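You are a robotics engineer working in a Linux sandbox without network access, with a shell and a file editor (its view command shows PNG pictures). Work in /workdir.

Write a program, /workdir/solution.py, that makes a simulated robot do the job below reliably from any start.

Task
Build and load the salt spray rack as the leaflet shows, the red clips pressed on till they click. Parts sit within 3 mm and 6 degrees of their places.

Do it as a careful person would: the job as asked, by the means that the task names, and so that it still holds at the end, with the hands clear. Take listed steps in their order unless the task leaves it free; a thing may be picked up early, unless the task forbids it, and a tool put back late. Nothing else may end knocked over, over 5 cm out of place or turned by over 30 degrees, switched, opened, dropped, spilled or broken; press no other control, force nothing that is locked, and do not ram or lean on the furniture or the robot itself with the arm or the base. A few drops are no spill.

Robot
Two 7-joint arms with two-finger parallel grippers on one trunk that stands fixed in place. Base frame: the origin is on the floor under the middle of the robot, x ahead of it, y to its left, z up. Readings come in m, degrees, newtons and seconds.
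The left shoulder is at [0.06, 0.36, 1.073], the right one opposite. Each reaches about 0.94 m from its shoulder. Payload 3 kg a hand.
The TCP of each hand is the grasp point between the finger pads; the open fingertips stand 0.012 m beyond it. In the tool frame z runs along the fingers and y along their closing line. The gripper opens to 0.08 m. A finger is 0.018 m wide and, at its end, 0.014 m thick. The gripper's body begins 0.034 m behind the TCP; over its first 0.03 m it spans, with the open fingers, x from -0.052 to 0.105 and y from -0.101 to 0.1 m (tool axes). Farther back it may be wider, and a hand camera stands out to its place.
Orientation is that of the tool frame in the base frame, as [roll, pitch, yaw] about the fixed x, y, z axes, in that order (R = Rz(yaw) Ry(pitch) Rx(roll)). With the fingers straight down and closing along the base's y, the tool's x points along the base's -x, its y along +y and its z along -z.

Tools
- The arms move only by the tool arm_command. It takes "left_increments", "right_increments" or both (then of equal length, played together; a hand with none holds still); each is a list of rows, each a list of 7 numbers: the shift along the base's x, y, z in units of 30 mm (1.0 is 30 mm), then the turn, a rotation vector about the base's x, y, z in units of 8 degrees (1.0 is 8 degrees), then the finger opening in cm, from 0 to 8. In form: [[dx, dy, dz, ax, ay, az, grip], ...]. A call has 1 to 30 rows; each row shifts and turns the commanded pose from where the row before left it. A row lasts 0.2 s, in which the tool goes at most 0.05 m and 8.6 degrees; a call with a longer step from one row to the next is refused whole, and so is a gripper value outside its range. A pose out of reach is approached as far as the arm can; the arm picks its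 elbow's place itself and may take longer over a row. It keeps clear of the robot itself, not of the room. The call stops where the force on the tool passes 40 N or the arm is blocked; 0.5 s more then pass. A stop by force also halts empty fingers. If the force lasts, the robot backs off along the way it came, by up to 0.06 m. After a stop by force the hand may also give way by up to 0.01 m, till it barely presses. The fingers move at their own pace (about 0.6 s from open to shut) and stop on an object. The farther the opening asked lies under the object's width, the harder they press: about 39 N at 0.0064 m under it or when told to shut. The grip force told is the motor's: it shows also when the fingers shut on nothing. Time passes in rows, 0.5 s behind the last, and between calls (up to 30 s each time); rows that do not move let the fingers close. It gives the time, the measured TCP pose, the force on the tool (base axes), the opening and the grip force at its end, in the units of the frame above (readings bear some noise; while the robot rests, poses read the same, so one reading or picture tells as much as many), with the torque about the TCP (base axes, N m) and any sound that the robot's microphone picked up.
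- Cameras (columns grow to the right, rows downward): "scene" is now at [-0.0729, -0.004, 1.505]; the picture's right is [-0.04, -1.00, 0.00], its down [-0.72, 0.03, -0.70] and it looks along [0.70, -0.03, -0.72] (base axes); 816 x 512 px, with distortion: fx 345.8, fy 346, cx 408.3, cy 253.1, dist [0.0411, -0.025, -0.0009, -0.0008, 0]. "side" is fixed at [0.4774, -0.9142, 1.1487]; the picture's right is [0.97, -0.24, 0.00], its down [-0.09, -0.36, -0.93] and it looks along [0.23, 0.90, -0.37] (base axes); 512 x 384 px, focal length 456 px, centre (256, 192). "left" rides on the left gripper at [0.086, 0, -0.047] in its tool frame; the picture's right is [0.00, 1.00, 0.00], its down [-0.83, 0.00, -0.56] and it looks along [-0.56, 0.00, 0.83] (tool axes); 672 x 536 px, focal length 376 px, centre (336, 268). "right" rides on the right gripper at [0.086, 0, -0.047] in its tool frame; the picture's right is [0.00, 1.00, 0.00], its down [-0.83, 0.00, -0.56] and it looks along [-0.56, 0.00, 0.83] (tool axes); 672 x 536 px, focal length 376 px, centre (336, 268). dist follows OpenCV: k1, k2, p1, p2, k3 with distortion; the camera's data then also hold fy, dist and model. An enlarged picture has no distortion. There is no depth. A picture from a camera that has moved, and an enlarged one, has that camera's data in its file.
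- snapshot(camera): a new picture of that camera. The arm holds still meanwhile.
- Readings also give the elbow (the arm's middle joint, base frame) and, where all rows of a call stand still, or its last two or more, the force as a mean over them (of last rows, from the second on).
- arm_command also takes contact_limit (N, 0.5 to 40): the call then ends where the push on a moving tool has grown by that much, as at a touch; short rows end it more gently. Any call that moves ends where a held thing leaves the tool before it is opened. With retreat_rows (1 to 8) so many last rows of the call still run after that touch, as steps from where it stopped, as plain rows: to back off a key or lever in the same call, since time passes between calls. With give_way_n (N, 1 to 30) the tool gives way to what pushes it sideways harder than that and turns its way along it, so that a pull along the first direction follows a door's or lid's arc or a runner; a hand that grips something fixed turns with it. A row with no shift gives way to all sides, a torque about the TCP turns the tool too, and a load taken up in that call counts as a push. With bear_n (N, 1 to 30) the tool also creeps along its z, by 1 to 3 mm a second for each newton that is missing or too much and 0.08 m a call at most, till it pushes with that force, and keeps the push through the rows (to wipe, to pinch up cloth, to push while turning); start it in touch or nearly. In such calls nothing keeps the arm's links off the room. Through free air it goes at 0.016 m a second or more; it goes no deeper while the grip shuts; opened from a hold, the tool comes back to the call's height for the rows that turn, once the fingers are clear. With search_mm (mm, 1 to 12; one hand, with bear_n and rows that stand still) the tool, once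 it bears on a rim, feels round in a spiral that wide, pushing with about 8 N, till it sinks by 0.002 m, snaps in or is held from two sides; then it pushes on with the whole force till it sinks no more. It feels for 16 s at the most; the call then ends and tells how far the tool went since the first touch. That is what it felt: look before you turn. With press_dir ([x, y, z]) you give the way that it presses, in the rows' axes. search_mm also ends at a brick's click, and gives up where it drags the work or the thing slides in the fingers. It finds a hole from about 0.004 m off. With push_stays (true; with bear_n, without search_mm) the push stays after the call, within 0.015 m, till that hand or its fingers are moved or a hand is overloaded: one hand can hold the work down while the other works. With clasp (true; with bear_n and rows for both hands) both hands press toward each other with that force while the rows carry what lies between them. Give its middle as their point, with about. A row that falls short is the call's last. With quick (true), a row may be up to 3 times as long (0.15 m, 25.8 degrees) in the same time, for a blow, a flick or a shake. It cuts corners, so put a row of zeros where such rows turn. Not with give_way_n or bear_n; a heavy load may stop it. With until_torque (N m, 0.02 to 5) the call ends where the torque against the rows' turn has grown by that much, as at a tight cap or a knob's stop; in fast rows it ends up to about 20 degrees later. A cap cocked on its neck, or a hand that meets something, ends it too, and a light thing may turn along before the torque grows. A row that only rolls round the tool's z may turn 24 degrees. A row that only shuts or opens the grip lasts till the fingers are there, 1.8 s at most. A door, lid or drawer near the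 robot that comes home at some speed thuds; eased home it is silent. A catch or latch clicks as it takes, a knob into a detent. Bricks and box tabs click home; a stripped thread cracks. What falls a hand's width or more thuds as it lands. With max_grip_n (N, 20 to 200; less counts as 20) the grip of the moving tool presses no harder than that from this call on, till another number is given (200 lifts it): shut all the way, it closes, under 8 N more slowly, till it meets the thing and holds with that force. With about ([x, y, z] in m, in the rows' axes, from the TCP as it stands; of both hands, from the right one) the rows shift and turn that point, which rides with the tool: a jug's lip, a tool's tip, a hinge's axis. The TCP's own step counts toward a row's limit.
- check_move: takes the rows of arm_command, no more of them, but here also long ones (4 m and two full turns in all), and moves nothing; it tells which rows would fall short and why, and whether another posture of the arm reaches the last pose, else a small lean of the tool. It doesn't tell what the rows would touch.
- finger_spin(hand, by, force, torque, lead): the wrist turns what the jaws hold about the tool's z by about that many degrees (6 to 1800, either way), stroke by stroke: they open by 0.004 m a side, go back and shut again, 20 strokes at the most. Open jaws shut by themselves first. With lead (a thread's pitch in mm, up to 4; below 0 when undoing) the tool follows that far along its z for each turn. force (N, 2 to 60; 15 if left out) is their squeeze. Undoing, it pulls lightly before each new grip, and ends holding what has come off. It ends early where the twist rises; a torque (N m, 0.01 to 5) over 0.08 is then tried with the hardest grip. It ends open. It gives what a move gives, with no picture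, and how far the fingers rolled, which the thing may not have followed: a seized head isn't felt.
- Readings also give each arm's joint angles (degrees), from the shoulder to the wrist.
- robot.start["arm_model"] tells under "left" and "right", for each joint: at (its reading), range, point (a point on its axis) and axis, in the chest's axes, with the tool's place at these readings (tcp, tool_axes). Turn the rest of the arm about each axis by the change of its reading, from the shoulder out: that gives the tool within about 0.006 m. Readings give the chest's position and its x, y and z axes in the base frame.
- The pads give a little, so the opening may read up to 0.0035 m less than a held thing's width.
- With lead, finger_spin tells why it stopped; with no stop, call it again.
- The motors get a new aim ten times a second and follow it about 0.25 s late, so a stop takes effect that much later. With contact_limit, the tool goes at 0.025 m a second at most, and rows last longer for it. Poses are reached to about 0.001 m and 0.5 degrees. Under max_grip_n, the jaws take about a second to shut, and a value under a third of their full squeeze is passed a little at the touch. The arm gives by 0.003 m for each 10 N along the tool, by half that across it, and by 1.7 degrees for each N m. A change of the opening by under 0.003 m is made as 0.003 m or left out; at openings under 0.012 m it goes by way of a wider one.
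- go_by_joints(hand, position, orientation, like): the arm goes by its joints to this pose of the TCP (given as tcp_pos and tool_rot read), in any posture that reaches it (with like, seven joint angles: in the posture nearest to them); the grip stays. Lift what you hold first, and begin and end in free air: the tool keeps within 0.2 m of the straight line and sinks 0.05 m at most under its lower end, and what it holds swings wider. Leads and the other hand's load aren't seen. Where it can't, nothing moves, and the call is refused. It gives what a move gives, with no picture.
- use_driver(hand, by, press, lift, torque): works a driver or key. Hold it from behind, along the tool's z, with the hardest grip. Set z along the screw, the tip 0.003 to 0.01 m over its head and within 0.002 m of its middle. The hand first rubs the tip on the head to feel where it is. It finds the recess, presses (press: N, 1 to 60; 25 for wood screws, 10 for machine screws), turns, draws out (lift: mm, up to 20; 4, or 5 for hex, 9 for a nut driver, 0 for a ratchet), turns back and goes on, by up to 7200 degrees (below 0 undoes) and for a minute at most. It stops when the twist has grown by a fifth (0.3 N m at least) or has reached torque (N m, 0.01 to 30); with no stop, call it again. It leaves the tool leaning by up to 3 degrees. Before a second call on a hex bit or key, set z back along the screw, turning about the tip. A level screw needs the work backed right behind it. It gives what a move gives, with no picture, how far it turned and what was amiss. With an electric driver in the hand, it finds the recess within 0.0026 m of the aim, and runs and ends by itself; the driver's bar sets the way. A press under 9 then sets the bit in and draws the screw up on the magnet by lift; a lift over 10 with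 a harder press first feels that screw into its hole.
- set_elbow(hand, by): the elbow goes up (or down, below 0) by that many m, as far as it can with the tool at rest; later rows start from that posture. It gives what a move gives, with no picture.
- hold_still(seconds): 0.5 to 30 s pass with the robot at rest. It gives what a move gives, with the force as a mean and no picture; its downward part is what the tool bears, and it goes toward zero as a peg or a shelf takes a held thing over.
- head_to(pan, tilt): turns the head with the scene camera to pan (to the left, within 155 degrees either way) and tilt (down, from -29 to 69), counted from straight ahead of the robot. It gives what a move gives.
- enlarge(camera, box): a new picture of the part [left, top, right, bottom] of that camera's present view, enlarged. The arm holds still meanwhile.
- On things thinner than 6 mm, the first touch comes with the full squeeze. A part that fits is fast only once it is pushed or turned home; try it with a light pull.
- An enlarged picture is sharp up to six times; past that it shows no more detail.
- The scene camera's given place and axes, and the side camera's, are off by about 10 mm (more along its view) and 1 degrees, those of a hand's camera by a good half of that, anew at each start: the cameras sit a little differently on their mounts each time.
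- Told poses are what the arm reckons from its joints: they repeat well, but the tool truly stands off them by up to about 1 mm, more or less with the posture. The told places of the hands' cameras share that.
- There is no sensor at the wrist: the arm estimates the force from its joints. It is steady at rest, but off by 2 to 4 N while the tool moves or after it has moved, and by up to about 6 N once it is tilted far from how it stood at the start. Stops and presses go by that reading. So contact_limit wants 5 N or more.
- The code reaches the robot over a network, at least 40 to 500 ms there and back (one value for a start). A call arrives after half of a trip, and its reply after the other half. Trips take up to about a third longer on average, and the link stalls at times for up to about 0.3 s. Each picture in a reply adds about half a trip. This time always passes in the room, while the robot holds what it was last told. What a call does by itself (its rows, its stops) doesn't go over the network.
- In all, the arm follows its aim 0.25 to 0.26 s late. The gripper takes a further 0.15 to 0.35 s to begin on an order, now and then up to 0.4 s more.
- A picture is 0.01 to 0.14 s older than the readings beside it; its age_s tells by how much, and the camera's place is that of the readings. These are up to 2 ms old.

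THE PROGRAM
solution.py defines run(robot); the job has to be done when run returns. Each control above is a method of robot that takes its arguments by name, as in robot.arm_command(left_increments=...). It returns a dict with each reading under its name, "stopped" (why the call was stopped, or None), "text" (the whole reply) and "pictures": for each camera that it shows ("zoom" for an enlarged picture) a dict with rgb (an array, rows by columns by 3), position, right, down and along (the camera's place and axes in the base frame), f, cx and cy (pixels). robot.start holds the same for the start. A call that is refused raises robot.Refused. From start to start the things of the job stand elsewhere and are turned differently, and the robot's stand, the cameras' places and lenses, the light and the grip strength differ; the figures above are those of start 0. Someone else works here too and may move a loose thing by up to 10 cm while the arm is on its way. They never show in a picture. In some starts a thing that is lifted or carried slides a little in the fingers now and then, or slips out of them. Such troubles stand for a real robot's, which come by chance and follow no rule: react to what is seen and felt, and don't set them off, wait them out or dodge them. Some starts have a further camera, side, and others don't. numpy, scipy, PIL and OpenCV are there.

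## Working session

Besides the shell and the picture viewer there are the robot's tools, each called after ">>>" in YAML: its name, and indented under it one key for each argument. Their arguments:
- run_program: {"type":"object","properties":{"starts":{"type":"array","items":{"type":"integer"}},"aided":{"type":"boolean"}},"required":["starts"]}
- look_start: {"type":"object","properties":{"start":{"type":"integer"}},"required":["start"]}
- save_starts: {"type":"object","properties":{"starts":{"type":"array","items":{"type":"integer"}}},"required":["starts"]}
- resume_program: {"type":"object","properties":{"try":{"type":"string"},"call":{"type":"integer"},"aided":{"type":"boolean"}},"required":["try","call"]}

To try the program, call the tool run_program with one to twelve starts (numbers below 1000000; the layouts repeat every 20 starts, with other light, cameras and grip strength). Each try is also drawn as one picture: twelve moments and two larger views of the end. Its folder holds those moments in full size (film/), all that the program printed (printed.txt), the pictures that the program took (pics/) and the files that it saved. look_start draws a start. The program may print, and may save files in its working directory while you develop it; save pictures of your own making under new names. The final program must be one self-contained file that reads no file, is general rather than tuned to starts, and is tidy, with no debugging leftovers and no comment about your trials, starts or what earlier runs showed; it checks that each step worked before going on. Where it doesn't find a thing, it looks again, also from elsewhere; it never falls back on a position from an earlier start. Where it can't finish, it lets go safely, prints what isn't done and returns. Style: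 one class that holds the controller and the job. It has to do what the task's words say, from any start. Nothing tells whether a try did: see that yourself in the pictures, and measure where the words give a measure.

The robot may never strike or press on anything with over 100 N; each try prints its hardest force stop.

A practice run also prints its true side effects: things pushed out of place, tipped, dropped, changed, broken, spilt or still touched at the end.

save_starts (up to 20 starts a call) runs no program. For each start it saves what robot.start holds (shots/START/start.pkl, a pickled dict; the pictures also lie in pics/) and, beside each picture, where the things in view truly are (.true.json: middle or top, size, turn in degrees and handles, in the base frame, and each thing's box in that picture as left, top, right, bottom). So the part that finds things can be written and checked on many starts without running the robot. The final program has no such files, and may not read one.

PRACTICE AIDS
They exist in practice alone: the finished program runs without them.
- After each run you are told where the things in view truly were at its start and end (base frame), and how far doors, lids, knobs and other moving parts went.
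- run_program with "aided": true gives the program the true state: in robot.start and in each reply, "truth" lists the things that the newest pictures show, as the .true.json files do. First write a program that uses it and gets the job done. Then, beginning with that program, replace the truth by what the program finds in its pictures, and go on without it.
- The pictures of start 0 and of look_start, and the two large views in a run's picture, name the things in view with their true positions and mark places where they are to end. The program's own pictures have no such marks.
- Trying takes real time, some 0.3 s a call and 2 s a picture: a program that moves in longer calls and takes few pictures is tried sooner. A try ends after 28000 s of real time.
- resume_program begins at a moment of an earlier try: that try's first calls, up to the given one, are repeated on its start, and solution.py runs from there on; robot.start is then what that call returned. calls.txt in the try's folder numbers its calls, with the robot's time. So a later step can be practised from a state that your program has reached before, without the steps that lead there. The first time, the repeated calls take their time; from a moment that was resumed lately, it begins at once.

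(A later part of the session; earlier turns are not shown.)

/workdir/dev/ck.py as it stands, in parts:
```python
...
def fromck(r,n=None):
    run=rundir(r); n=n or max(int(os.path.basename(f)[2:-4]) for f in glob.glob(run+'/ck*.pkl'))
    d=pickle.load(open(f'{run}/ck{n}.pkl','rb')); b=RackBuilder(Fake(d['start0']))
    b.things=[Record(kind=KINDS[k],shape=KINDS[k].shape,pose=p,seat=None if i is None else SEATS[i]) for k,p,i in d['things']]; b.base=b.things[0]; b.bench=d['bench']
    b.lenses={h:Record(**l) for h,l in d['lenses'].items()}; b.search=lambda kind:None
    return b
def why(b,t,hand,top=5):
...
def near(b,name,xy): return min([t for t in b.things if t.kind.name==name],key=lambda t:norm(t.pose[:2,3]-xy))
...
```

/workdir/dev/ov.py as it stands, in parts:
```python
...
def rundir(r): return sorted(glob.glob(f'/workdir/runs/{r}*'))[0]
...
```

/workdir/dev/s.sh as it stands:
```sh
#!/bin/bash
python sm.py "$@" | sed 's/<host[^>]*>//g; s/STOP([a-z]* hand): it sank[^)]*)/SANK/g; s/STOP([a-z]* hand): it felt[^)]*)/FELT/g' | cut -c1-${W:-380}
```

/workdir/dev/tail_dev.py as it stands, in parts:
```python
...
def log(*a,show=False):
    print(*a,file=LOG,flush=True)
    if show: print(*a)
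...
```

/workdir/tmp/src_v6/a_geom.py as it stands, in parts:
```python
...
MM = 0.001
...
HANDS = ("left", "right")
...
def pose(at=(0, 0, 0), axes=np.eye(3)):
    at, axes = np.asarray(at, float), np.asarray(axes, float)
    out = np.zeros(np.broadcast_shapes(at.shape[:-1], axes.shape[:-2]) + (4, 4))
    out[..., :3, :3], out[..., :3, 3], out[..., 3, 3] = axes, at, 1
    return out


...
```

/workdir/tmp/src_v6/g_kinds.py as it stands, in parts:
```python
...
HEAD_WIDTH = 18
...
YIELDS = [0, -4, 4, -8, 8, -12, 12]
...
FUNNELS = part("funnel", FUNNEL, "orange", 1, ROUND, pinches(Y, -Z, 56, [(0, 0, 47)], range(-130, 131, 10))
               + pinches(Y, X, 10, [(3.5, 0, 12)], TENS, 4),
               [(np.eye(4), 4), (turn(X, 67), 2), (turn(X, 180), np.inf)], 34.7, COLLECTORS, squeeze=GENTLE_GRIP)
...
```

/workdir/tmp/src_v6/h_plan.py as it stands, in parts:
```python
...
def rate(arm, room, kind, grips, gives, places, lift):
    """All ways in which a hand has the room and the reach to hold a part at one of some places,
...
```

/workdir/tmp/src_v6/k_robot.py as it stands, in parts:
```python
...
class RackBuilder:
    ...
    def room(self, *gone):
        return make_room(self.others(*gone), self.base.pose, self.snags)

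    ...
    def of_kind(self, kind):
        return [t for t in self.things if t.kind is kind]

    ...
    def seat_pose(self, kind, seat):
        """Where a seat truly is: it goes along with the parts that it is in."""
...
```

>>> run_program:
  starts: [97,99,114,116,118]

```text
start 97: the program ran to its end; ended at 804 s after 291 calls; force stops 0; side effects: none; picture: runs/025_start97/film.png
truly, at the start (base frame, m): rack cheek middle [0.678, 0.464, 0.785], turned -89.0 degrees; hanger bar middle [0.79, 0.381, 0.764], turned -89.0 degrees; rack cheek middle [0.68, 0.399, 0.785], turned -89.0 degrees; hanger bar middle [0.848, 0.382, 0.764], turned -89.0 degrees; zinc sample bolt middle [0.603, -0.185, 0.766], turned 175.0 degrees; zinc sample bolt middle [0.694, -0.226, 0.774], turned 28.0 degrees; passivated sample bolt middle [0.609, -0.069, 0.766], turned -144.0 degrees; passivated sample bolt middle [0.715, -0.09, 0.774], turned -90.0 degrees; oxide sample bolt middle [0.801, -0.134, 0.774], turned -176.0 degrees; oxide sample bolt middle [0.92, -0.244, 0.766], turned 52.0 degrees; fog collector middle [0.785, -0.09, 0.778], turned -90.0 degrees; fog funnel middle [0.859, -0.123, 0.779], turned -96.0 degrees; reference panel middle [0.785, -0.228, 0.783], turned -90.0 degrees; locking clip middle [0.676, 0.338, 0.763], turned -89.0 degrees; locking clip middle [0.629, 0.214, 0.748], turned -45.0 degrees; frame board middle [0.745, 0.38, 0.751], turned -89.0 degrees
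truly, at the end (base frame, m): rack cheek middle [0.818, 0.015, 0.791], turned 90.0 degrees; hanger bar middle [0.845, 0.1, 0.822], turned -90.0 degrees; rack cheek middle [0.818, 0.185, 0.791], turned -90.0 degrees; hanger bar middle [0.793, 0.101, 0.822], turned -90.0 degrees; zinc sample bolt middle [0.845, 0.15, 0.81], turned 150.0 degrees; zinc sample bolt middle [0.792, 0.151, 0.81], turned 30.0 degrees; passivated sample bolt middle [0.845, 0.1, 0.81], turned 90.0 degrees; passivated sample bolt middle [0.793, 0.101, 0.81], turned -30.0 degrees; oxide sample bolt middle [0.845, 0.049, 0.81], turned -150.0 degrees; oxide sample bolt middle [0.793, 0.051, 0.81], turned 150.0 degrees; fog collector middle [0.73, 0.17, 0.784], turned -112.0 degrees; fog funnel middle [0.73, 0.17, 0.811], turned -73.0 degrees; reference panel middle [0.736, 0.045, 0.79], turned -90.0 degrees; locking clip middle [0.818, 0.015, 0.83], turned -90.0 degrees; locking clip middle [0.818, 0.185, 0.83], turned 90.0 degrees
survey done, missing []
SETBACK #100 the hand was stopped on its way
seated 15 of 15, calls 291, sim 804 s, real 1007 s

start 99: the program ran to its end; ended at 747 s after 289 calls; force stops 0; side effects: none; picture: runs/025_start99/film.png
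truly, at the start (base frame, m): rack cheek middle [0.619, 0.404, 0.785], turned -87.0 degrees; hanger bar middle [0.734, 0.326, 0.764], turned -87.0 degrees; rack cheek middle [0.623, 0.339, 0.785], turned -87.0 degrees; hanger bar middle [0.825, 0.349, 0.751], turned -87.0 degrees; zinc sample bolt middle [0.87, -0.182, 0.766], turned 1.0 degrees; zinc sample bolt middle [0.676, -0.353, 0.766], turned 56.0 degrees; passivated sample bolt middle [0.626, -0.12, 0.774], turned -28.0 degrees; passivated sample bolt middle [0.669, -0.118, 0.774], turned 14.0 degrees; oxide sample bolt middle [0.704, -0.263, 0.774], turned -26.0 degrees; oxide sample bolt middle [0.538, 0.018, 0.766], turned 143.0 degrees; fog collector middle [0.735, -0.14, 0.778], turned -90.0 degrees; fog funnel middle [0.796, -0.264, 0.779], turned 141.0 degrees; reference panel middle [0.735, -0.278, 0.783], turned -90.0 degrees; locking clip middle [0.691, 0.49, 0.748], turned -121.0 degrees; locking clip middle [0.578, 0.097, 0.748], turned -110.0 degrees; specimen board middle [0.7, -0.21, 0.756], turned -90.0 degrees
truly, at the end (base frame, m): rack cheek middle [0.768, 0.135, 0.791], turned -90.0 degrees; hanger bar middle [0.794, 0.049, 0.822], turned -90.0 degrees; rack cheek middle [0.768, -0.035, 0.791], turned -90.0 degrees; hanger bar middle [0.742, 0.051, 0.822], turned -90.0 degrees; zinc sample bolt middle [0.743, 0.101, 0.81], turned 30.0 degrees; zinc sample bolt middle [0.794, 0.099, 0.81], turned 30.0 degrees; passivated sample bolt middle [0.794, 0.049, 0.81], turned 150.0 degrees; passivated sample bolt middle [0.742, 0.052, 0.81], turned -151.0 degrees; oxide sample bolt middle [0.794, -0.001, 0.81], turned 30.0 degrees; oxide sample bolt middle [0.742, 0.002, 0.81], turned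 29.0 degrees; fog collector middle [0.68, 0.12, 0.784], turned -119.0 degrees; fog funnel middle [0.68, 0.121, 0.81], turned 91.0 degrees; reference panel middle [0.686, -0.005, 0.79], turned -90.0 degrees; locking clip middle [0.768, -0.035, 0.83], turned 90.0 degrees; locking clip middle [0.768, 0.135, 0.83], turned 90.0 degrees; frame board middle [0.689, 0.323, 0.751], turned -87.0 degrees
survey done, missing []
seated 15 of 15, calls 289, sim 747 s, real 989 s

start 114: the program ran to its end; ended at 1244 s after 449 calls; force stops 1, the hardest at 40 N; side effects: none; picture: runs/025_start114/film.png
truly, at the start (base frame, m): rack cheek middle [0.677, 0.426, 0.785], turned -85.0 degrees; hanger bar middle [0.794, 0.351, 0.764], turned -85.0 degrees; rack cheek middle [0.683, 0.362, 0.785], turned -85.0 degrees; hanger bar middle [0.935, 0.327, 0.746], turned 75.0 degrees; zinc sample bolt middle [0.815, -0.273, 0.774], turned 66.0 degrees; zinc sample bolt middle [0.685, -0.311, 0.774], turned -16.0 degrees; passivated sample bolt middle [0.672, -0.149, 0.774], turned -8.0 degrees; passivated sample bolt middle [0.715, -0.14, 0.774], turned -90.0 degrees; oxide sample bolt middle [0.732, -0.244, 0.774], turned 93.0 degrees; oxide sample bolt middle [0.593, -0.081, 0.766], turned -93.0 degrees; fog collector middle [0.761, -0.114, 0.778], turned 2.0 degrees; fog funnel middle [0.893, -0.252, 0.757], turned 176.0 degrees; reference panel middle [0.785, -0.278, 0.783], turned -90.0 degrees; locking clip middle [0.608, 0.275, 0.752], turned -175.0 degrees; locking clip middle [0.635, 0.177, 0.748], turned 91.0 degrees; frame board middle [0.75, 0.347, 0.751], turned -85.0 degrees
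truly, at the end (base frame, m): rack cheek middle [0.818, -0.035, 0.791], turned -90.0 degrees; hanger bar middle [0.843, 0.05, 0.822], turned 90.0 degrees; rack cheek middle [0.818, 0.135, 0.791], turned -90.0 degrees; hanger bar middle [0.791, 0.049, 0.822], turned 90.0 degrees; zinc sample bolt middle [0.843, 0.1, 0.81], turned -90.0 degrees; zinc sample bolt middle [0.791, 0.1, 0.81], turned 30.0 degrees; passivated sample bolt middle [0.843, 0.05, 0.81], turned 30.0 degrees; passivated sample bolt middle [0.791, 0.05, 0.81], turned -149.0 degrees; oxide sample bolt middle [0.843, 0.0, 0.81], turned 150.0 degrees; oxide sample bolt middle [0.791, -0.001, 0.81], turned 150.0 degrees; fog collector middle [0.73, 0.12, 0.784], turned 3.0 degrees; fog funnel middle [0.73, 0.12, 0.811], turned -100.0 degrees; reference panel middle [0.736, -0.005, 0.79], turned -90.0 degrees; locking clip middle [0.818, 0.135, 0.83], turned 90.0 degrees; locking clip middle [0.818, -0.035, 0.83], turned -90.0 degrees
survey done, missing []
SETBACK #164 the clip is not where it was
seated 15 of 15, calls 449, sim 1244 s, real 1523 s

start 116: the program ran to its end; ended at 1049 s after 370 calls; force stops 0; side effects: none; picture: runs/025_start116/film.png
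truly, at the start (base frame, m): rack cheek middle [0.687, 0.332, 0.785], turned -82.0 degrees; hanger bar middle [0.807, 0.262, 0.764], turned -82.0 degrees; rack cheek middle [0.696, 0.267, 0.785], turned -82.0 degrees; hanger bar middle [0.904, 0.25, 0.751], turned -82.0 degrees; zinc sample bolt middle [0.619, -0.47, 0.766], turned -172.0 degrees; zinc sample bolt middle [0.751, -0.448, 0.766], turned -45.0 degrees; passivated sample bolt middle [0.655, -0.24, 0.774], turned -90.0 degrees; passivated sample bolt middle [0.715, -0.24, 0.774], turned -90.0 degrees; oxide sample bolt middle [0.797, -0.307, 0.774], turned -101.0 degrees; oxide sample bolt middle [0.677, -0.472, 0.766], turned 180.0 degrees; fog collector middle [0.752, -0.174, 0.767], turned -163.0 degrees; fog funnel middle [0.896, -0.299, 0.771], turned 50.0 degrees; reference panel middle [0.785, -0.378, 0.783], turned -90.0 degrees; locking clip middle [0.612, 0.253, 0.748], turned 1.0 degrees; locking clip middle [0.636, -0.142, 0.748], turned -12.0 degrees; frame board middle [0.763, 0.256, 0.751], turned -82.0 degrees
truly, at the end (base frame, m): rack cheek middle [0.818, 0.035, 0.791], turned 90.0 degrees; hanger bar middle [0.791, -0.051, 0.822], turned -90.0 degrees; rack cheek middle [0.818, -0.135, 0.791], turned -90.0 degrees; hanger bar middle [0.843, -0.051, 0.822], turned 90.0 degrees; zinc sample bolt middle [0.844, -0.001, 0.81], turned 30.0 degrees; zinc sample bolt middle [0.791, -0.001, 0.81], turned 30.0 degrees; passivated sample bolt middle [0.791, -0.052, 0.81], turned -30.0 degrees; passivated sample bolt middle [0.843, -0.051, 0.81], turned 89.0 degrees; oxide sample bolt middle [0.791, -0.102, 0.81], turned -30.0 degrees; oxide sample bolt middle [0.843, -0.101, 0.81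], turned 90.0 degrees; fog collector middle [0.73, 0.02, 0.784], turned -85.0 degrees; fog funnel middle [0.73, 0.021, 0.811], turned 79.0 degrees; reference panel middle [0.735, -0.105, 0.79], turned -90.0 degrees; locking clip middle [0.818, 0.035, 0.83], turned 90.0 degrees; locking clip middle [0.818, -0.135, 0.83], turned -90.0 degrees
survey done, missing []
SETBACK #178 the clip is not where it was
seated 15 of 15, calls 370, sim 1048 s, real 1321 s

start 118: the program ran to its end; ended at 916 s after 362 calls; force stops 0; side effects: none; picture: runs/025_start118/film.png
truly, at the start (base frame, m): rack cheek middle [0.695, 0.25, 0.785], turned -90.0 degrees; hanger bar middle [0.787, 0.147, 0.764], turned 101.0 degrees; rack cheek middle [0.695, 0.185, 0.785], turned -90.0 degrees; hanger bar middle [0.898, 0.139, 0.751], turned 90.0 degrees; zinc sample bolt middle [0.852, -0.505, 0.766], turned -22.0 degrees; zinc sample bolt middle [0.688, -0.491, 0.766], turned -2.0 degrees; passivated sample bolt middle [0.631, -0.268, 0.774], turned 37.0 degrees; passivated sample bolt middle [0.767, -0.232, 0.759], turned -180.0 degrees; oxide sample bolt middle [0.725, -0.322, 0.774], turned -29.0 degrees; oxide sample bolt middle [0.851, -0.418, 0.774], turned 46.0 degrees; fog collector middle [0.785, -0.29, 0.778], turned -90.0 degrees; fog funnel middle [0.937, -0.308, 0.771], turned 27.0 degrees; reference panel middle [0.785, -0.428, 0.783], turned -90.0 degrees; locking clip middle [0.789, 0.315, 0.748], turned -127.0 degrees; locking clip middle [0.621, 0.065, 0.754], turned 180.0 degrees; specimen board middle [0.75, -0.36, 0.756], turned -90.0 degrees
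truly, at the end (base frame, m): rack cheek middle [0.817, -0.015, 0.791], turned -90.0 degrees; hanger bar middle [0.791, -0.1, 0.822], turned 90.0 degrees; rack cheek middle [0.817, -0.185, 0.791], turned -90.0 degrees; hanger bar middle [0.843, -0.101, 0.822], turned -90.0 degrees; zinc sample bolt middle [0.844, -0.05, 0.81], turned -31.0 degrees; zinc sample bolt middle [0.791, -0.05, 0.81], turned -90.0 degrees; passivated sample bolt middle [0.844, -0.101, 0.81], turned -150.0 degrees; passivated sample bolt middle [0.791, -0.1, 0.81], turned 143.0 degrees; oxide sample bolt middle [0.843, -0.151, 0.81], turned -150.0 degrees; oxide sample bolt middle [0.791, -0.15, 0.81], turned -30.0 degrees; fog collector middle [0.73, -0.029, 0.784], turned 137.0 degrees; fog funnel middle [0.73, -0.029, 0.811], turned 60.0 degrees; reference panel middle [0.735, -0.155, 0.79], turned -90.0 degrees; locking clip middle [0.817, -0.185, 0.83], turned 90.0 degrees; locking clip middle [0.817, -0.015, 0.83], turned 90.0 degrees
survey done, missing []
SETBACK #174 the clip is not where it was
seated 15 of 15, calls 362, sim 916 s, real 1184 s
```

```bash
cd /workdir/dev; W=330 ./s.sh 025
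```

```text
== 025_start114
 survey done, missing []
#61 l cheek c0.2 l10 (0.682,0.362) | seat l10 short 14.0 short 0.3
#89 DRAG l bar cost 50 [0.921 0.262 0.769] [-15.  99.   0.] l26
#94 DRAG l bar cost 116 [0.908 0.37  0.77 ] [-32.  11.   0.] l24
#106 <recheck frame board share 0.50> l bar c9.6 l9 g8 (0.868,0.483) <held 0.93 0.8mm 9deg> | seat l9 
#162 l clip c21.6 l46 (0.622,0.252) <confirm 0.31 1.5mm 1deg> SETBACK #164 the clip is not where it was
#209 r black bolt c4.0 l30 (0.73,-0.244) | seat l30 <base 0.78 2.2mm 0deg>
#237 l yellow bolt c2.5 l15 (0.714,-0.14) | seat l16 <base 0.81 1.7mm 0deg>
#252 r black bolt c2.8 l20 (0.594,-0.081) | seat l20 <base 0.80 1.7mm 0deg>
#279 l zinc bolt c2.5 l15 (0.653,0.072) <confirm 0.92 2.7mm 0deg> | seat l14 <base 0.83 1.6mm 0deg>
#294 r panel c0.3 l20 (0.783,-0.278) | seat l0 short 14.1 short 14.3 SANK short -0.2
#312 r collector c0.7 l20 (0.76,-0.114) | seat l21 <sits collector 0.91 2.7mm 1deg>
#325 DRAG r funnel cost 21 [ 0.896 -0.235  0.81 ] [ -2. -21.   0.] l31
#330 DRAG r funnel cost 20 [ 0.892 -0.249  0.808] [ -4. -21.   0.] l35
#342 DRAG r funnel cost 22 [ 0.91  -0.241  0.811] [  3. -35.   0.] l32
#353 DRAG r funnel cost 18 [ 0.915 -0.237  0.809] [ -1. -31.   0.] l33
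#364 DRAG r funnel cost 20 [ 0.907 -0.257  0.811] [ -62. -133.    0.] l30
#376 DRAG r funnel cost 17 [ 0.907 -0.274  0.812] [ -48. -140.    0.] l41
#387 DRAG r funnel cost 17 [ 0.898 -0.252  0.809] [ -49. -138.    0.] l37
#398 DRAG r funnel cost 18 [ 0.911 -0.255  0.806] [ -62. -145.    0.] l21 STOP(ight hand): the force on the tool passed its limit at 40 N (the readin)
#426 r funnel c2.2 l30 (0.765,-0.376) | seat l42 
#439 <base 0.80 1.6mm 0deg> <sits panel 0.84 2.3mm 2deg> seated 15 of 15, calls 449, sim 1244 s, real 1523 s
== 025_start116
 survey done, missing []
#48 r cheek c7.5 l40 (0.663,0.264) | seat l41 short 14.8 short 14.1 short 14.1 SANK short 2.0
#65 l cheek c0.7 l20 (0.687,0.332) <confirm 0.95 2.3mm 1deg> | seat l20 <base 0.85 2.6mm 0deg>
#82 l bar c2.6 l20 (0.804,0.288) <confirm 0.96 2.6mm 0deg> | seat l20
#95 DRAG l bar cost 62 [0.905 0.293 0.771] [-10.  58.   0.] l27
#100 DRAG l bar cost 30 [0.912 0.237 0.775] [-1. 26.  0.] l29
#111 DRAG l bar cost 33 [0.875 0.398 0.777] [-15.  13.   0.] l30
#122 <recheck frame board share 0.57> <recheck clip share 0.42> DRAG l bar cost 38 [0.898 0.366 0.769] [-13.  57.   0.] l24
#156 r bar c5.8 l30 (0.609,0.055) <confirm 0.95 2.2mm 0deg> | seat l30 <base 0.90 2.1mm 0deg>   short 12.6 short 0.1
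#174 l clip c15.1 l24 (0.651,0.264) <confirm 0.40 1.4mm 2deg> SETBACK #178 the clip is not where it was
#226 l clip c4.0 l50 (0.704,0.403) | seat l40 <base 0.89 2.3mm 0deg> snap(Fz 0.8)
#240 r zinc bolt c5.2 l25 (0.619,-0.471) | seat l25 <base 0.85 1.8mm 0deg>
#270 r black bolt c2.5 l15 (0.677,-0.473) <confirm 0.92 2.4mm 0deg> | seat l15
#361 <sits collector 0.90 2.3mm 1deg> seated 15 of 15, calls 370, sim 1048 s, real 1321 s
== 025_start118
 survey done, missing []
#79 l bar c6.6 l30 g4 (0.778,0.193) <held 0.92 0.5mm 5deg> | seat l30
#92 DRAG l bar cost 72 [0.914 0.174 0.773] [-8. 65.  0.] l33
#97 <recheck frame board share 0.57> DRAG l bar cost 31 [0.902 0.144 0.772] [ 5. 53.  0.] l29
#114 DRAG l bar cost 25 [0.896 0.314 0.775] [-20.   3.   0.] l24
#125 DRAG l bar cost 22 [0.888 0.345 0.775] [-22.  12.   0.] l23
#136 <recheck clip share 0.45> l bar c23.4 l12 g4 (0.881,0.31) | park l10 (0.654,-0.075)
#153 r bar c5.2 l30 (0.655,-0.119) <confirm 0.94 2.3mm 0deg> | seat l31 
#170 l clip c22.0 l46 g-4 (0.605,0.04) <confirm 0.27 0.9mm 2deg> SETBACK #174 the clip is not where it was
#207 l clip c24.5 l30 (0.763,0.329) <confirm 0.91 2.2mm 1deg> | park l60 (0.641,-0.083)
#218 r clip c4.2 l50 (0.649,-0.073) | seat l40 <base 0.90 1.9mm 0deg> snap(Fz 3.9)
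#301 r yellow bolt c13.0 l46 (0.716,-0.544) | seat l40 <sits yellow bolt 0.81 0.2mm 4deg>
#353 <sits panel 0.83 2.3mm 2deg> <sits yellow bolt 0.82 0.1mm 4deg> seated 15 of 15, calls 362, sim 916 s, real 1184 s
== 025_start97
 survey done, missing []
#67 l bar c3.5 l20 (0.79,0.408) | seat l20 
#80 l bar c0.7 l4 g4 (0.849,0.383) | seat l1 
#93 l clip c1.1 l25 (0.678,0.339) | seat l26 LEFT@[0.7085, 0.3073, 0.8304] SETBACK #100 the hand was stopped on its way
#101 l clip c1.3 l26 (0.688,0.332) | seat l24 short 4.2 snap(Fz 3.2)
#137 l clip c4.4 l50 (0.656,0.21) <confirm 0.87 2.4mm 1deg> | seat l40 snap(Fz 2.9)
#154 l zinc bolt c2.3 l10 (0.603,-0.185) <confirm 0.89 1.5mm 11deg> | seat l11 <held 0.86 2.4mm 0deg>
#180 r black bolt c8.9 l35 (0.8,-0.133) | seat l35 <base 0.82 1.7mm 0deg>
#196 l zinc bolt c4.0 l30 (0.693,-0.224) | seat l30 <base 0.79 2.2mm 0deg>
#225 r black bolt c9.5 l45 (0.92,-0.243) | seat l45 <base 0.89 1.6mm 0deg>
#281 <base 0.80 2.3mm 0deg> seated 15 of 15, calls 291, sim 804 s, real 1007 s
== 025_start99
 survey done, missing []
#52 l cheek c0.0 l0 (0.62,0.404) | seat l0 short 14.8 short 1.1
#67 l bar c0.3 l10 (0.735,0.326) | seat l10 
#80 l bar c14.3 l12 g18 (0.828,0.349) | seat l10   short 5.6 short 3.4
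#163 l yellow bolt c2.0 l5 (0.627,-0.121) | seat l4 short 39.4 short 39.3 SANK short -1.4
#180 r black bolt c3.1 l25 (0.703,-0.264) | seat l25 short 40.1 short -0.8
#196 r zinc bolt c4.5 l20 (0.87,-0.182) <confirm 0.88 1.3mm 11deg> | seat l20
#279 seated 15 of 15, calls 289, sim 747 s, real 989 s
```

```bash
cd /workdir; awk '/CHECKPOINT 301/,/CHECKPOINT 32[0-9]/' runs/025_start118/log.txt | cut -c1-200 | head -50; cd dev; cat ov4.py | head -30; OMP_NUM_THREADS=1 python ov4.py 025_start114:164 025_start118:174 025_start116:178 025_start114:328
```

```text
CHECKPOINT 301
TAKE right yellow bolt cost 13.0 lean 46 give 0 lift 0.0 open 20 at [ 0.716 -0.544  0.758]
  #302 796s arm_c r n=21  pos [0.7158, -0.5449, 0.7869] F [1.2, 0.1, 4.5] op 0.0202 gf 0.1 j [-48, 65, 33, 72, 12, 70, 57] |   
  #303 look r off [-0.8  0.8 -0.1] [-0.   0.1  0. ]
   confirm yellow bolt share 0.82 moved [0.4 0.5 0.1] [-0.2 -0.4  0.9]
  #304 798s arm_c r n=8 {'contact_limit': 7} pos [0.7172, -0.5448, 0.7576] F [1.1, 0.3, 3.1] op 0.0202 gf 0.0 j [-46, 69, 32, 69, 11, 70, 56] |   
  #305 800s arm_c r n=1 {'max_grip_n': 200} pos [0.7172, -0.5446, 0.7575] F [1.4, 0.3, 3.2] op 0.0107 gf 39.0 j [-46, 69, 32, 69, 11, 70, 56] |   
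  #306 803s arm_c r n=10  pos [0.7171, -0.5447, 0.808] F [0.9, 1.2, 2.5] op 0.0107 gf 39.1 j [-48, 63, 32, 73, 12, 72, 57] |   
  #307 look r off [-0.5  0.8 -0.2] [-0.1  0.1  0. ]
   held yellow bolt share 0.79 moved [-0.   0.1 -0. ] [-0.8 -0.  -0.5]
PUT  seat cost 6.8 lean 40 give 0 lift 28.8 open 29 at [ 0.783 -0.105  0.844]
  #308 810s arm_c r n=27  pos [0.783, -0.1057, 0.8725] F [-0.5, -0.6, 2.6] op 0.0107 gf 38.9 j [1, 46, 16, 99, -31, -2, 9] |   
  #309 look r off [-0.6  1.1  0. ] [-0.  0. -0.]
   held yellow bolt share 0.79 moved [ 0.1 -0.3  0.1] [-0.4 -0.2 -0.6]
   base base share 0.84 moved [-0.5  0.5  0.2] [-0.1  0.   0. ]
   host bar share 0.94 moved [-0.   0.3  0.1] [-0.1 -0.5  0. ]
  #310 812s arm_c r n=6  pos [0.7829, -0.1058, 0.8645] F [-0.5, -0.4, 2.2] op 0.0107 gf 39.3 j [0, 48, 18, 98, -31, -2, 8] |   
  #311 814s arm_c r n=10 {'contact_limit': 10} pos [0.7825, -0.1055, 0.8439] F [0.0, -0.7, 2.4] op 0.0107 gf 38.9 j [1, 50, 16, 97, -31, -4, 8] |   
   inserted short -0.2 miss [0.5 0.1 0.3] [0.  0.  0.1]
  #312 815s arm_c r n=1  pos [0.7825, -0.1055, 0.8439] F [-0.2, -0.6, 3.0] op 0.0287 gf 0.0 j [1, 50, 16, 97, -31, -4, 8] |   
  #313 817s arm_c r n=6  pos [0.7824, -0.1059, 0.8949] F [-1.0, -0.3, 3.1] op 0.0287 gf 0.1 j [-4, 45, 22, 99, -34, 1, 10] |   
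  #314 look r off [-0.3  1.   0. ] [0. 0. 0.]
   base base share 0.85 moved [ 0.1 -0.2  0.2] [ 0.   0.1 -0. ]
   sits yellow bolt share 0.81 moved [0.2 0.1 0. ] [ 0.2  0.2 -3.9]
CHECKPOINT 314
TAKE right panel cost 0.3 lean 20 give 0 lift 0.0 open 58 at [ 0.784 -0.428  0.808]
  #315 821s arm_c r n=16  pos [0.7836, -0.4284, 0.8466] F [-0.7, -0.4, 2.2] op 0.0577 gf 0.1 j [-25, 43, 20, 99, -25, 21, 9] |   
  #316 look r off [-0.6  0.6  0.3] [-0.  0.  0.]
   confirm panel share 0.88 moved [0.3 0.2 0.8] [-0.7  1.1 -0.4]
  #317 824s arm_c r n=10 {'contact_limit': 7} pos [0.7852, -0.4283, 0.8085] F [-0.1, -1.0, 0.4] op 0.0577 gf 0.1 j [-22, 48, 18, 97, -26, 20, 10] |   
  #318 826s arm_c r n=1 {'max_grip_n': 20} pos [0.7852, -0.4283, 0.8084] F [-0.2, -0.8, 0.4] op 0.05 gf 19.7 j [-22, 48, 18, 97, -26, 20, 10] |   
  #319 828s arm_c r n=10  pos [0.785, -0.4282, 0.858] F [-0.4, -0.4, 0.2] op 0.05 gf 19.2 j [-24, 42, 20, 99, -24, 24, 9] |   
  #320 look r off [-0.5  0.8  0.1] [-0.1  0.  -0. ]
   held panel share 0.91 moved [ 0.4 -0.1  1.2] [-0.1 -0.7 -0.3]
PUT  seat cost 1.5 lean 2 give 0 lift 0.0 open 58 at [ 0.741 -0.154  0.814]
  #321 833s arm_c r n=17  pos [0.7521, -0.1551, 0.8404] F [0.9, 0.1, 0.0] op 0.05 gf 19.4 j [-1, 50, 23, 81, -20, 54, 26] |   
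  #322 look r off [-0.4  0.7 -0.2] [-0.1  0.1  0. ]
   held panel share 0.89 moved [-0.1 -0.   0.1] [0.1 0.1 0.1]
   base base share 0.84 moved [ 1.   0.3 -0.2] [0. 0. 0.]
  #323 835s arm_c r n=6  pos [0.7503, -0.1548, 0.8318] F [0.9, -0.6, 0.1] op 0.05 gf 19.5 j [0, 51, 22, 81, -20, 54, 27] |   
  #324 837s arm_c r n=9 {'contact_limit': 10} pos [0.7434, -0.1545, 0.8143] F [0.2, -1.8, 1.4] op 0.05 gf 20.4 j [0, 51, 22, 83, -21, 52, 27] |   
   inserted short 0.9 miss [-0.6 -0.3 -0.7] [ 0.2 -0.1 -0.2]
  #325 838s arm_c r n=1  pos [0.7432, -0.1545, 0.8135] F [-0.9, -1.0, 0.7] op 0.058 gf 0.1 j [0, 51, 22, 83, -21, 52, 27] |   
  #326 840s arm_c r n=5  pos [0.7565, -0.1543, 0.8489] F [-0.6, -1.0, 0.8] op 0.058 gf 0.1 j [0, 50, 22, 79, -20, 57, 26] |   
  #327 look r off [-0.5  0.6 -0. ] [ 0.   0.1 -0. ]
   base base share 0.87 moved [-0.1 -0.1 -0.2] [ 0.1 -0.   0. ]
   sits panel share 0.87 moved [1.6 0.4 1.1] [ 0.1  1.3 -0. ]
CHECKPOINT 327
from ov import *
ims=[]
for a in sys.argv[1:]:
    r,n=a.split(':'); v,d,things,fits=getview(rundir(r),int(n))
    im=draw(S,v,[(t.shape,t.pose) for t in things]); cv2.putText(im,a,(5,20),0,0.7,(0,255,255),2); ims.append(im)
tile(ims,3 if len(ims)>4 else 2,'/workdir/tmp/a.png',0.75 if len(ims)>4 else 1)
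```

View /workdir/tmp/a.png

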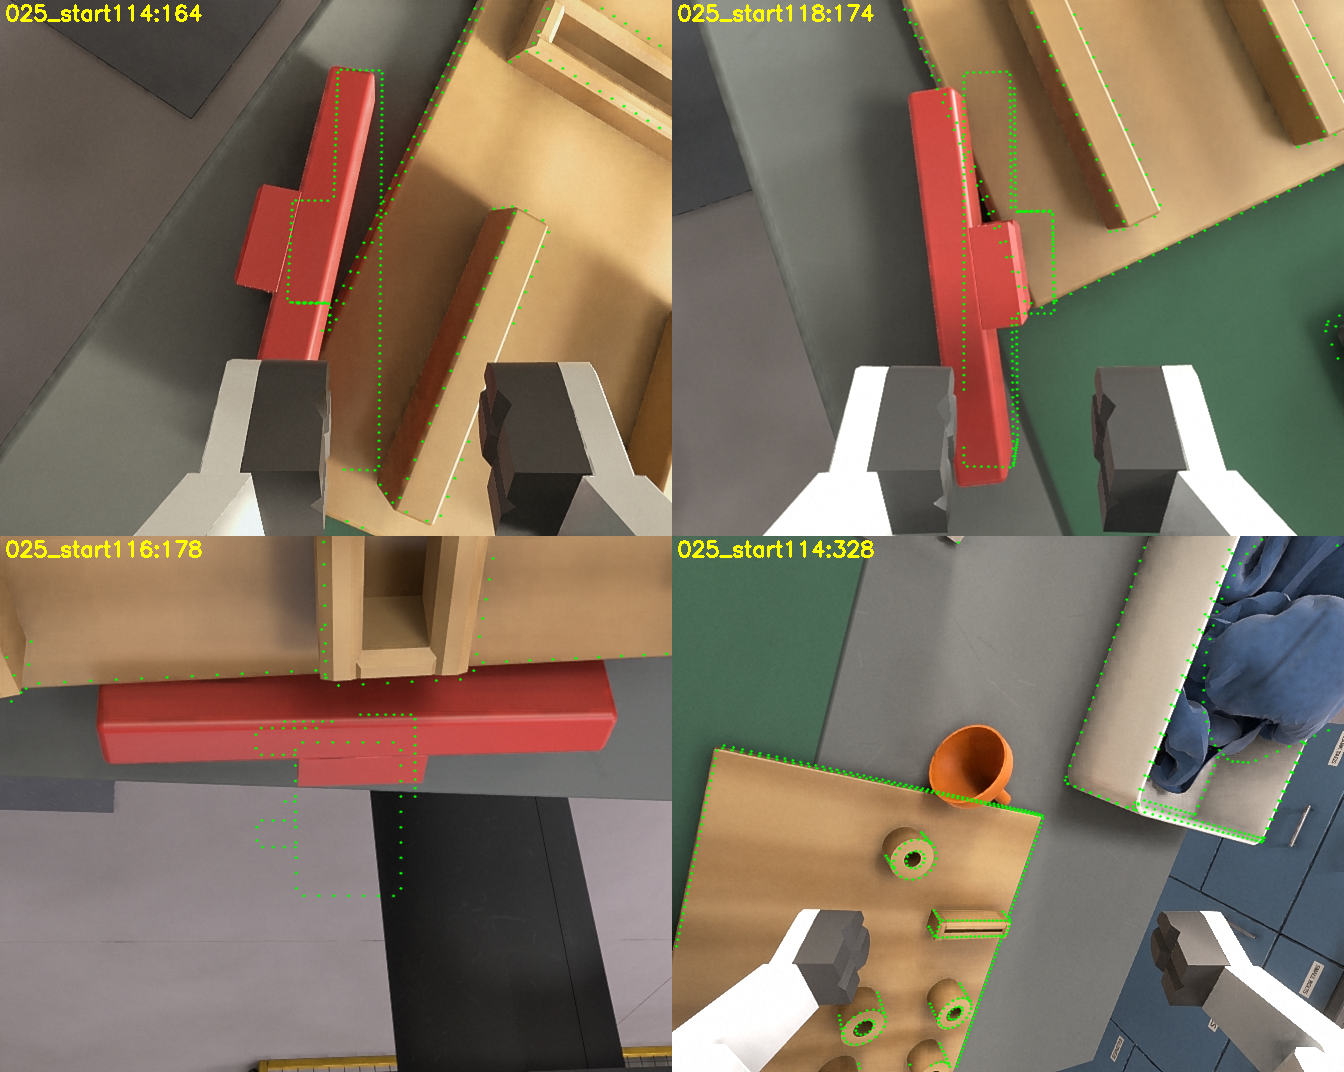

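```bash
cd /workdir/dev; cat > t33.py <<'E'
from ck import *
b=fromck('025_start118',314)
t=near(b,'yellow bolt',(0.791,-0.1)); print(t.pose[:3,3],t.seat is not None)
t.pose=b.seat_pose(t.kind,t.seat); k=t.kind
for hand in HANDS:
    for lift in (3,5,7):
        o=rate(b.arms[hand],b.room(t),k,k.grips,k.gives[:1],t.pose[None],lift*MM)
        c=o.cost+np.where(k.grips.widths[o.grip]<HEAD_WIDTH*MM,np.inf,0)
        print(hand,lift,len(c),np.isfinite(c).sum(),np.sort(c)[:3])
why(b,t,'right')
b=fromck('025_start114',325)
t=b.of_kind(FUNNELS)[0]; print(np.round(t.pose,3))
for h in HANDS: why(b,t,h,12)
E
OMP_NUM_THREADS=1 python t33.py; grep -n "FUNNEL\b\|^FUNNEL\|^BOLT" ../src/b_shapes.py
```

```text
[ 0.79128996 -0.09920738  0.78410285] True
left 3 0 0 []
left 5 26 19 [3.0562992  3.06098475 3.18484073]
left 7 28 20 [3.0562992  3.06098475 3.18484073]
right 3 0 0 []
right 5 83 71 [1.99009113 1.99009113 2.00410407]
right 7 85 73 [1.99009113 1.99009113 2.00410407]
 right yellow bolt at [ 0.791 -0.1    0.784] up [0.01 0.   1.  ]: lean ok 270 reach ok 137  own ok 137
  need 3.7 op 26 give 0 grip at [ 0.  0. 52.] lean 5 strain 0.4 spare 176
  need 3.7 op 26 give 0 grip at [ 0.  0. 52.] lean 5 strain 0.4 spare 176
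  need 3.8 op 26 give 0 grip at [ 0.  0. 55.] lean 50 strain 1.2 spare 116
  need 3.8 op 26 give 0 grip at [ 0.  0. 55.] lean 50 strain 1.2 spare 116
  need 3.8 op 26 give 0 grip at [ 0.  0. 55.] lean 45 strain 0.7 spare 138
  finite 71 83 [2. 2. 2. 2. 2.]
[[ 0.887 -0.397  0.236  0.885]
 [-0.033  0.455  0.89  -0.28 ]
 [-0.46  -0.797  0.391  0.744]
 [ 0.     0.     0.     1.   ]]
 left funnel at [ 0.885 -0.28   0.744] up [-0.46 -0.8   0.39]: lean ok 357 reach ok 0  own ok 0
 right funnel at [ 0.885 -0.28   0.744] up [-0.46 -0.8   0.39]: lean ok 357 reach ok 72  own ok 33
  need 7.6 op 22 give 0 grip at [-6. -6. 12.] lean 14 strain 0.7 spare 112
  need 10.6 op 68 give 0 grip at [ 0.  0. 57.] lean 19 strain 1.5 spare 111
  need 10.6 op 68 give 0 grip at [ 0.  0. 57.] lean 19 strain 3.7 spare 111
  need 11.1 op 22 give 0 grip at [-5. -5. 12.] lean 19 strain 0.1 spare 100
  need 17.9 op 22 give 0 grip at [-4. -4. 12.] lean 27 strain 0.1 spare 90
  need 24.6 op 73 give 0 grip at [ 0.  0. 52.] lean 45 strain 0.9 spare 85
  need 25.1 op 73 give 0 grip at [ 0.  0. 54.] lean 36 strain 0.6 spare 91
  need 27.5 op 73 give 0 grip at [ 0.  0. 54.] lean 36 strain 0.6 spare 91
  need 27.5 op 73 give 0 grip at [ 0.  0. 50.] lean 55 strain 1.5 spare 76
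  need 27.6 op 73 give 0 grip at [ 0.  0. 52.] lean 45 strain 0.9 spare 85
  need 27.7 op 22 give 0 grip at [-5. -5. 12.] lean 36 strain 0.3 spare 86
  need 28.8 op 22 give 0 grip at [-7. -4. 12.] lean 28 strain 0.1 spare 80
  finite 0 0 []
65:BOLT = shape([lathe([(4.8, 0), (5.9, 1.5), (5.9, 46)], 24), lathe([(10.39, 45), (10.39, 51.6), (9.4, 52.5)], 6)],
72:FUNNEL = shape([lathe([(5, 0), (5, 26)], 24), lathe([(5, 25), (28, 53), (28, 63)])], outline(lathe([(26.5, 63)]), Z))
```

```bash
cd /workdir/dev; cat > t33.py <<'E'
from ck import *
import re
def cks(r):
    L=open(rundir(r)+'/log.txt').read().split('\n'); out=[]
    for a,b in zip(L,L[1:]):
        if a.startswith('CHECKPOINT'): n=int(a.split()[1])
        if re.match(r'(DRAG|TAKE) \w+ funnel',b): out.append(n)
    return out
for r in ('025_start114','022_start94','019_start61','018_start41','018_start54','019_start74'):
  for n in cks(r)[:1]:
    b=fromck(r,n)
    if not b.of_kind(FUNNELS): continue
    t=b.of_kind(FUNNELS)[0]; print(r,n,np.round(t.pose[:3,3],3),np.round(t.pose[:3,2],2))
    for g in ([0],YIELDS,[0,-2.5,2.5,-5,5,-7.5,7.5]):
        FUNNELS.gives=np.array(g); print(g); why(b,t,'right',4)
E
OMP_NUM_THREADS=1 python t33.py
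```

```text
025_start114 325 [ 0.885 -0.28   0.744] [0.24 0.89 0.39]
[0]
 right funnel at [ 0.885 -0.28   0.744] up [-0.46 -0.8   0.39]: lean ok 357 reach ok 72  own ok 33
  need 7.6 op 22 give 0 grip at [-6. -6. 12.] lean 14 strain 0.7 spare 112
  need 10.6 op 68 give 0 grip at [ 0.  0. 57.] lean 19 strain 1.5 spare 111
  need 10.6 op 68 give 0 grip at [ 0.  0. 57.] lean 19 strain 3.7 spare 111
  need 11.1 op 22 give 0 grip at [-5. -5. 12.] lean 19 strain 0.1 spare 100
  finite 0 0 []
[0, -4, 4, -8, 8, -12, 12]
 right funnel at [ 0.885 -0.28   0.744] up [-0.46 -0.8   0.39]: lean ok 2427 reach ok 516  own ok 259
  need 5.7 op 18 give 4 grip at [-6. -6. 12.] lean 10 strain 2.8 spare 120
  need 6.6 op 22 give -12 grip at [-4. -7. 12.] lean 12 strain 1.7 spare 116
  need 7.3 op 22 give -8 grip at [-3. -6. 12.] lean 15 strain 2.4 spare 115
  need 7.6 op 22 give 0 grip at [-6. -6. 12.] lean 14 strain 0.7 spare 112
  finite 0 2 [inf inf]
[0, -2.5, 2.5, -5, 5, -7.5, 7.5]
 right funnel at [ 0.885 -0.28   0.744] up [-0.46 -0.8   0.39]: lean ok 2445 reach ok 518  own ok 252
  need 6.2 op 18 give 2.5 grip at [-6. -6. 12.] lean 12 strain 1.6 spare 117
  need 7.1 op 22 give -7.5 grip at [-3. -6. 12.] lean 15 strain 2.9 spare 116
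  need 7.6 op 22 give 0.0 grip at [-6. -6. 12.] lean 14 strain 0.7 spare 112
  need 8.4 op 68 give 5.0 grip at [-0.  0. 56.] lean 25 strain 2.0 spare 109
  finite 0 1 [inf]
022_start94 317 [ 0.885 -0.282  0.745] [0.24 0.89 0.39]
[0]
 right funnel at [ 0.885 -0.282  0.745] up [0.   0.92 0.39]: lean ok 357 reach ok 71  own ok 32
  need 8.1 op 22 give 0 grip at [ 2.  8. 12.] lean 14 strain 0.7 spare 111
  need 10.4 op 22 give 0 grip at [ 2.  7. 12.] lean 19 strain 0.1 spare 100
  need 14.2 op 18 give 0 grip at [ 1.  5. 12.] lean 27 strain 0.1 spare 90
  need 19.1 op 22 give 0 grip at [ 2.  7. 12.] lean 36 strain 0.3 spare 85
  finite 0 0 []
[0, -4, 4, -8, 8, -12, 12]
 right funnel at [ 0.885 -0.282  0.745] up [0.   0.92 0.39]: lean ok 2427 reach ok 515  own ok 254
  need 1.4 op 64 give -12 grip at [ 0.  0. 52.] lean 44 strain 4.2 spare 98
  need 4.1 op 64 give -12 grip at [ 0.  0. 50.] lean 54 strain 4.3 spare 82
  need 6.2 op 18 give 4 grip at [ 2.  8. 12.] lean 10 strain 2.8 spare 120
  need 7.1 op 22 give -12 grip at [ 0.  8. 12.] lean 12 strain 1.7 spare 116
  finite 2 4 [24.7 50.9  inf  inf]
[0, -2.5, 2.5, -5, 5, -7.5, 7.5]
 right funnel at [ 0.885 -0.282  0.745] up [0.   0.92 0.39]: lean ok 2445 reach ok 514  own ok 246
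  need 6.7 op 18 give 2.5 grip at [ 2.  8. 12.] lean 12 strain 1.6 spare 117
  need 7.3 op 22 give 7.5 grip at [ 2.  7. 12.] lean 15 strain 2.1 spare 115
  need 7.5 op 22 give -7.5 grip at [ 0.  7. 12.] lean 15 strain 2.8 spare 116
  need 7.8 op 68 give -5.0 grip at [ 0.  0. 54.] lean 35 strain 1.2 spare 98
  finite 0 0 []
019_start61 336 [ 0.89  -0.324  0.745] [ 0.52 -0.76  0.39]
[0]
 right funnel at [ 0.89  -0.324  0.745] up [ 0.46 -0.8   0.39]: lean ok 357 reach ok 59  own ok 31
  need 6.0 op 73 give 0 grip at [ 0.  0. 56.] lean 27 strain 0.9 spare 92
  need 6.0 op 73 give 0 grip at [ 0.  0. 56.] lean 27 strain 0.9 spare 92
  need 7.3 op 18 give 0 grip at [ 6. -6. 12.] lean 14 strain 1.6 spare 114
  need 7.3 op 73 give 0 grip at [ 0.  0. 54.] lean 36 strain 0.5 spare 79
  finite 0 4 [inf inf inf inf]
[0, -4, 4, -8, 8, -12, 12]
 right funnel at [ 0.89  -0.324  0.745] up [ 0.46 -0.8   0.39]: lean ok 2427 reach ok 435  own ok 245
  need -3.1 op 64 give 12 grip at [-0.  0. 54.] lean 34 strain 3.8 spare 96
  need 0.3 op 68 give 8 grip at [-0.  0. 54.] lean 34 strain 1.7 spare 92
  need 0.6 op 64 give 12 grip at [ 0.  0. 52.] lean 44 strain 2.0 spare 84
  need 1.6 op 73 give 12 grip at [ 0.  0. 56.] lean 30 strain 0.4 spare 81
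  finite 19 38 [ 4.7  4.7  7.3  8.1 12.5]
[0, -2.5, 2.5, -5, 5, -7.5, 7.5]
 right funnel at [ 0.89  -0.324  0.745] up [ 0.46 -0.8   0.39]: lean ok 2445 reach ok 442  own ok 245
  need 0.7 op 68 give 7.5 grip at [ 0. -0. 54.] lean 34 strain 1.6 spare 92
  need 1.5 op 68 give -5.0 grip at [ 0. -0. 56.] lean 25 strain 2.7 spare 102
  need 1.5 op 68 give 5.0 grip at [ 0.  0. 56.] lean 25 strain 2.7 spare 102
  need 1.7 op 68 give -7.5 grip at [-0. -0. 54.] lean 34 strain 2.6 spare 95
  finite 12 33 [5.3 5.3 6.  6.  7.2]
018_start41 320 [ 0.888 -0.323  0.745] [ 0.53 -0.75  0.39]
[0]
 right funnel at [ 0.888 -0.323  0.745] up [0.3  0.87 0.39]: lean ok 360 reach ok 63  own ok 36
  need -1.5 op 64 give 0 grip at [ 0.  0. 54.] lean 33 strain 4.2 spare 98
  need 3.7 op 64 give 0 grip at [ 0.  0. 52.] lean 43 strain 2.3 spare 86
  need 7.6 op 73 give 0 grip at [ 0.  0. 57.] lean 22 strain 1.7 spare 101
  need 7.6 op 73 give 0 grip at [ 0.  0. 57.] lean 22 strain 1.7 spare 101
  finite 2 4 [6.6 7.  inf inf]
[0, -4, 4, -8, 8, -12, 12]
 right funnel at [ 0.888 -0.323  0.745] up [0.3  0.87 0.39]: lean ok 2406 reach ok 447  own ok 256
  need -1.6 op 64 give 4 grip at [-0.  0. 52.] lean 43 strain 4.5 spare 87
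  need -1.5 op 64 give 0 grip at [ 0.  0. 54.] lean 33 strain 4.2 spare 98
  need -0.0 op 64 give 12 grip at [ 0.  0. 54.] lean 34 strain 1.3 spare 90
  need 0.2 op 73 give -12 grip at [-0.  0. 57.] lean 25 strain 0.8 spare 93
  finite 13 35 [ 6.1  6.6  7.   8.2 10.3]
[0, -2.5, 2.5, -5, 5, -7.5, 7.5]
 right funnel at [ 0.888 -0.323  0.745] up [0.3  0.87 0.39]: lean ok 2452 reach ok 439  own ok 257
  need -1.5 op 64 give 0.0 grip at [ 0.  0. 54.] lean 33 strain 4.2 spare 98
  need 0.3 op 64 give 2.5 grip at [-0.  0. 52.] lean 43 strain 3.3 spare 87
  need 0.7 op 68 give -2.5 grip at [-0.  0. 54.] lean 33 strain 2.3 spare 95
  need 1.4 op 68 give 5.0 grip at [ 0.  0. 56.] lean 24 strain 4.0 spare 105
  finite 17 32 [5.8 6.5 6.5 6.6 7. ]
```

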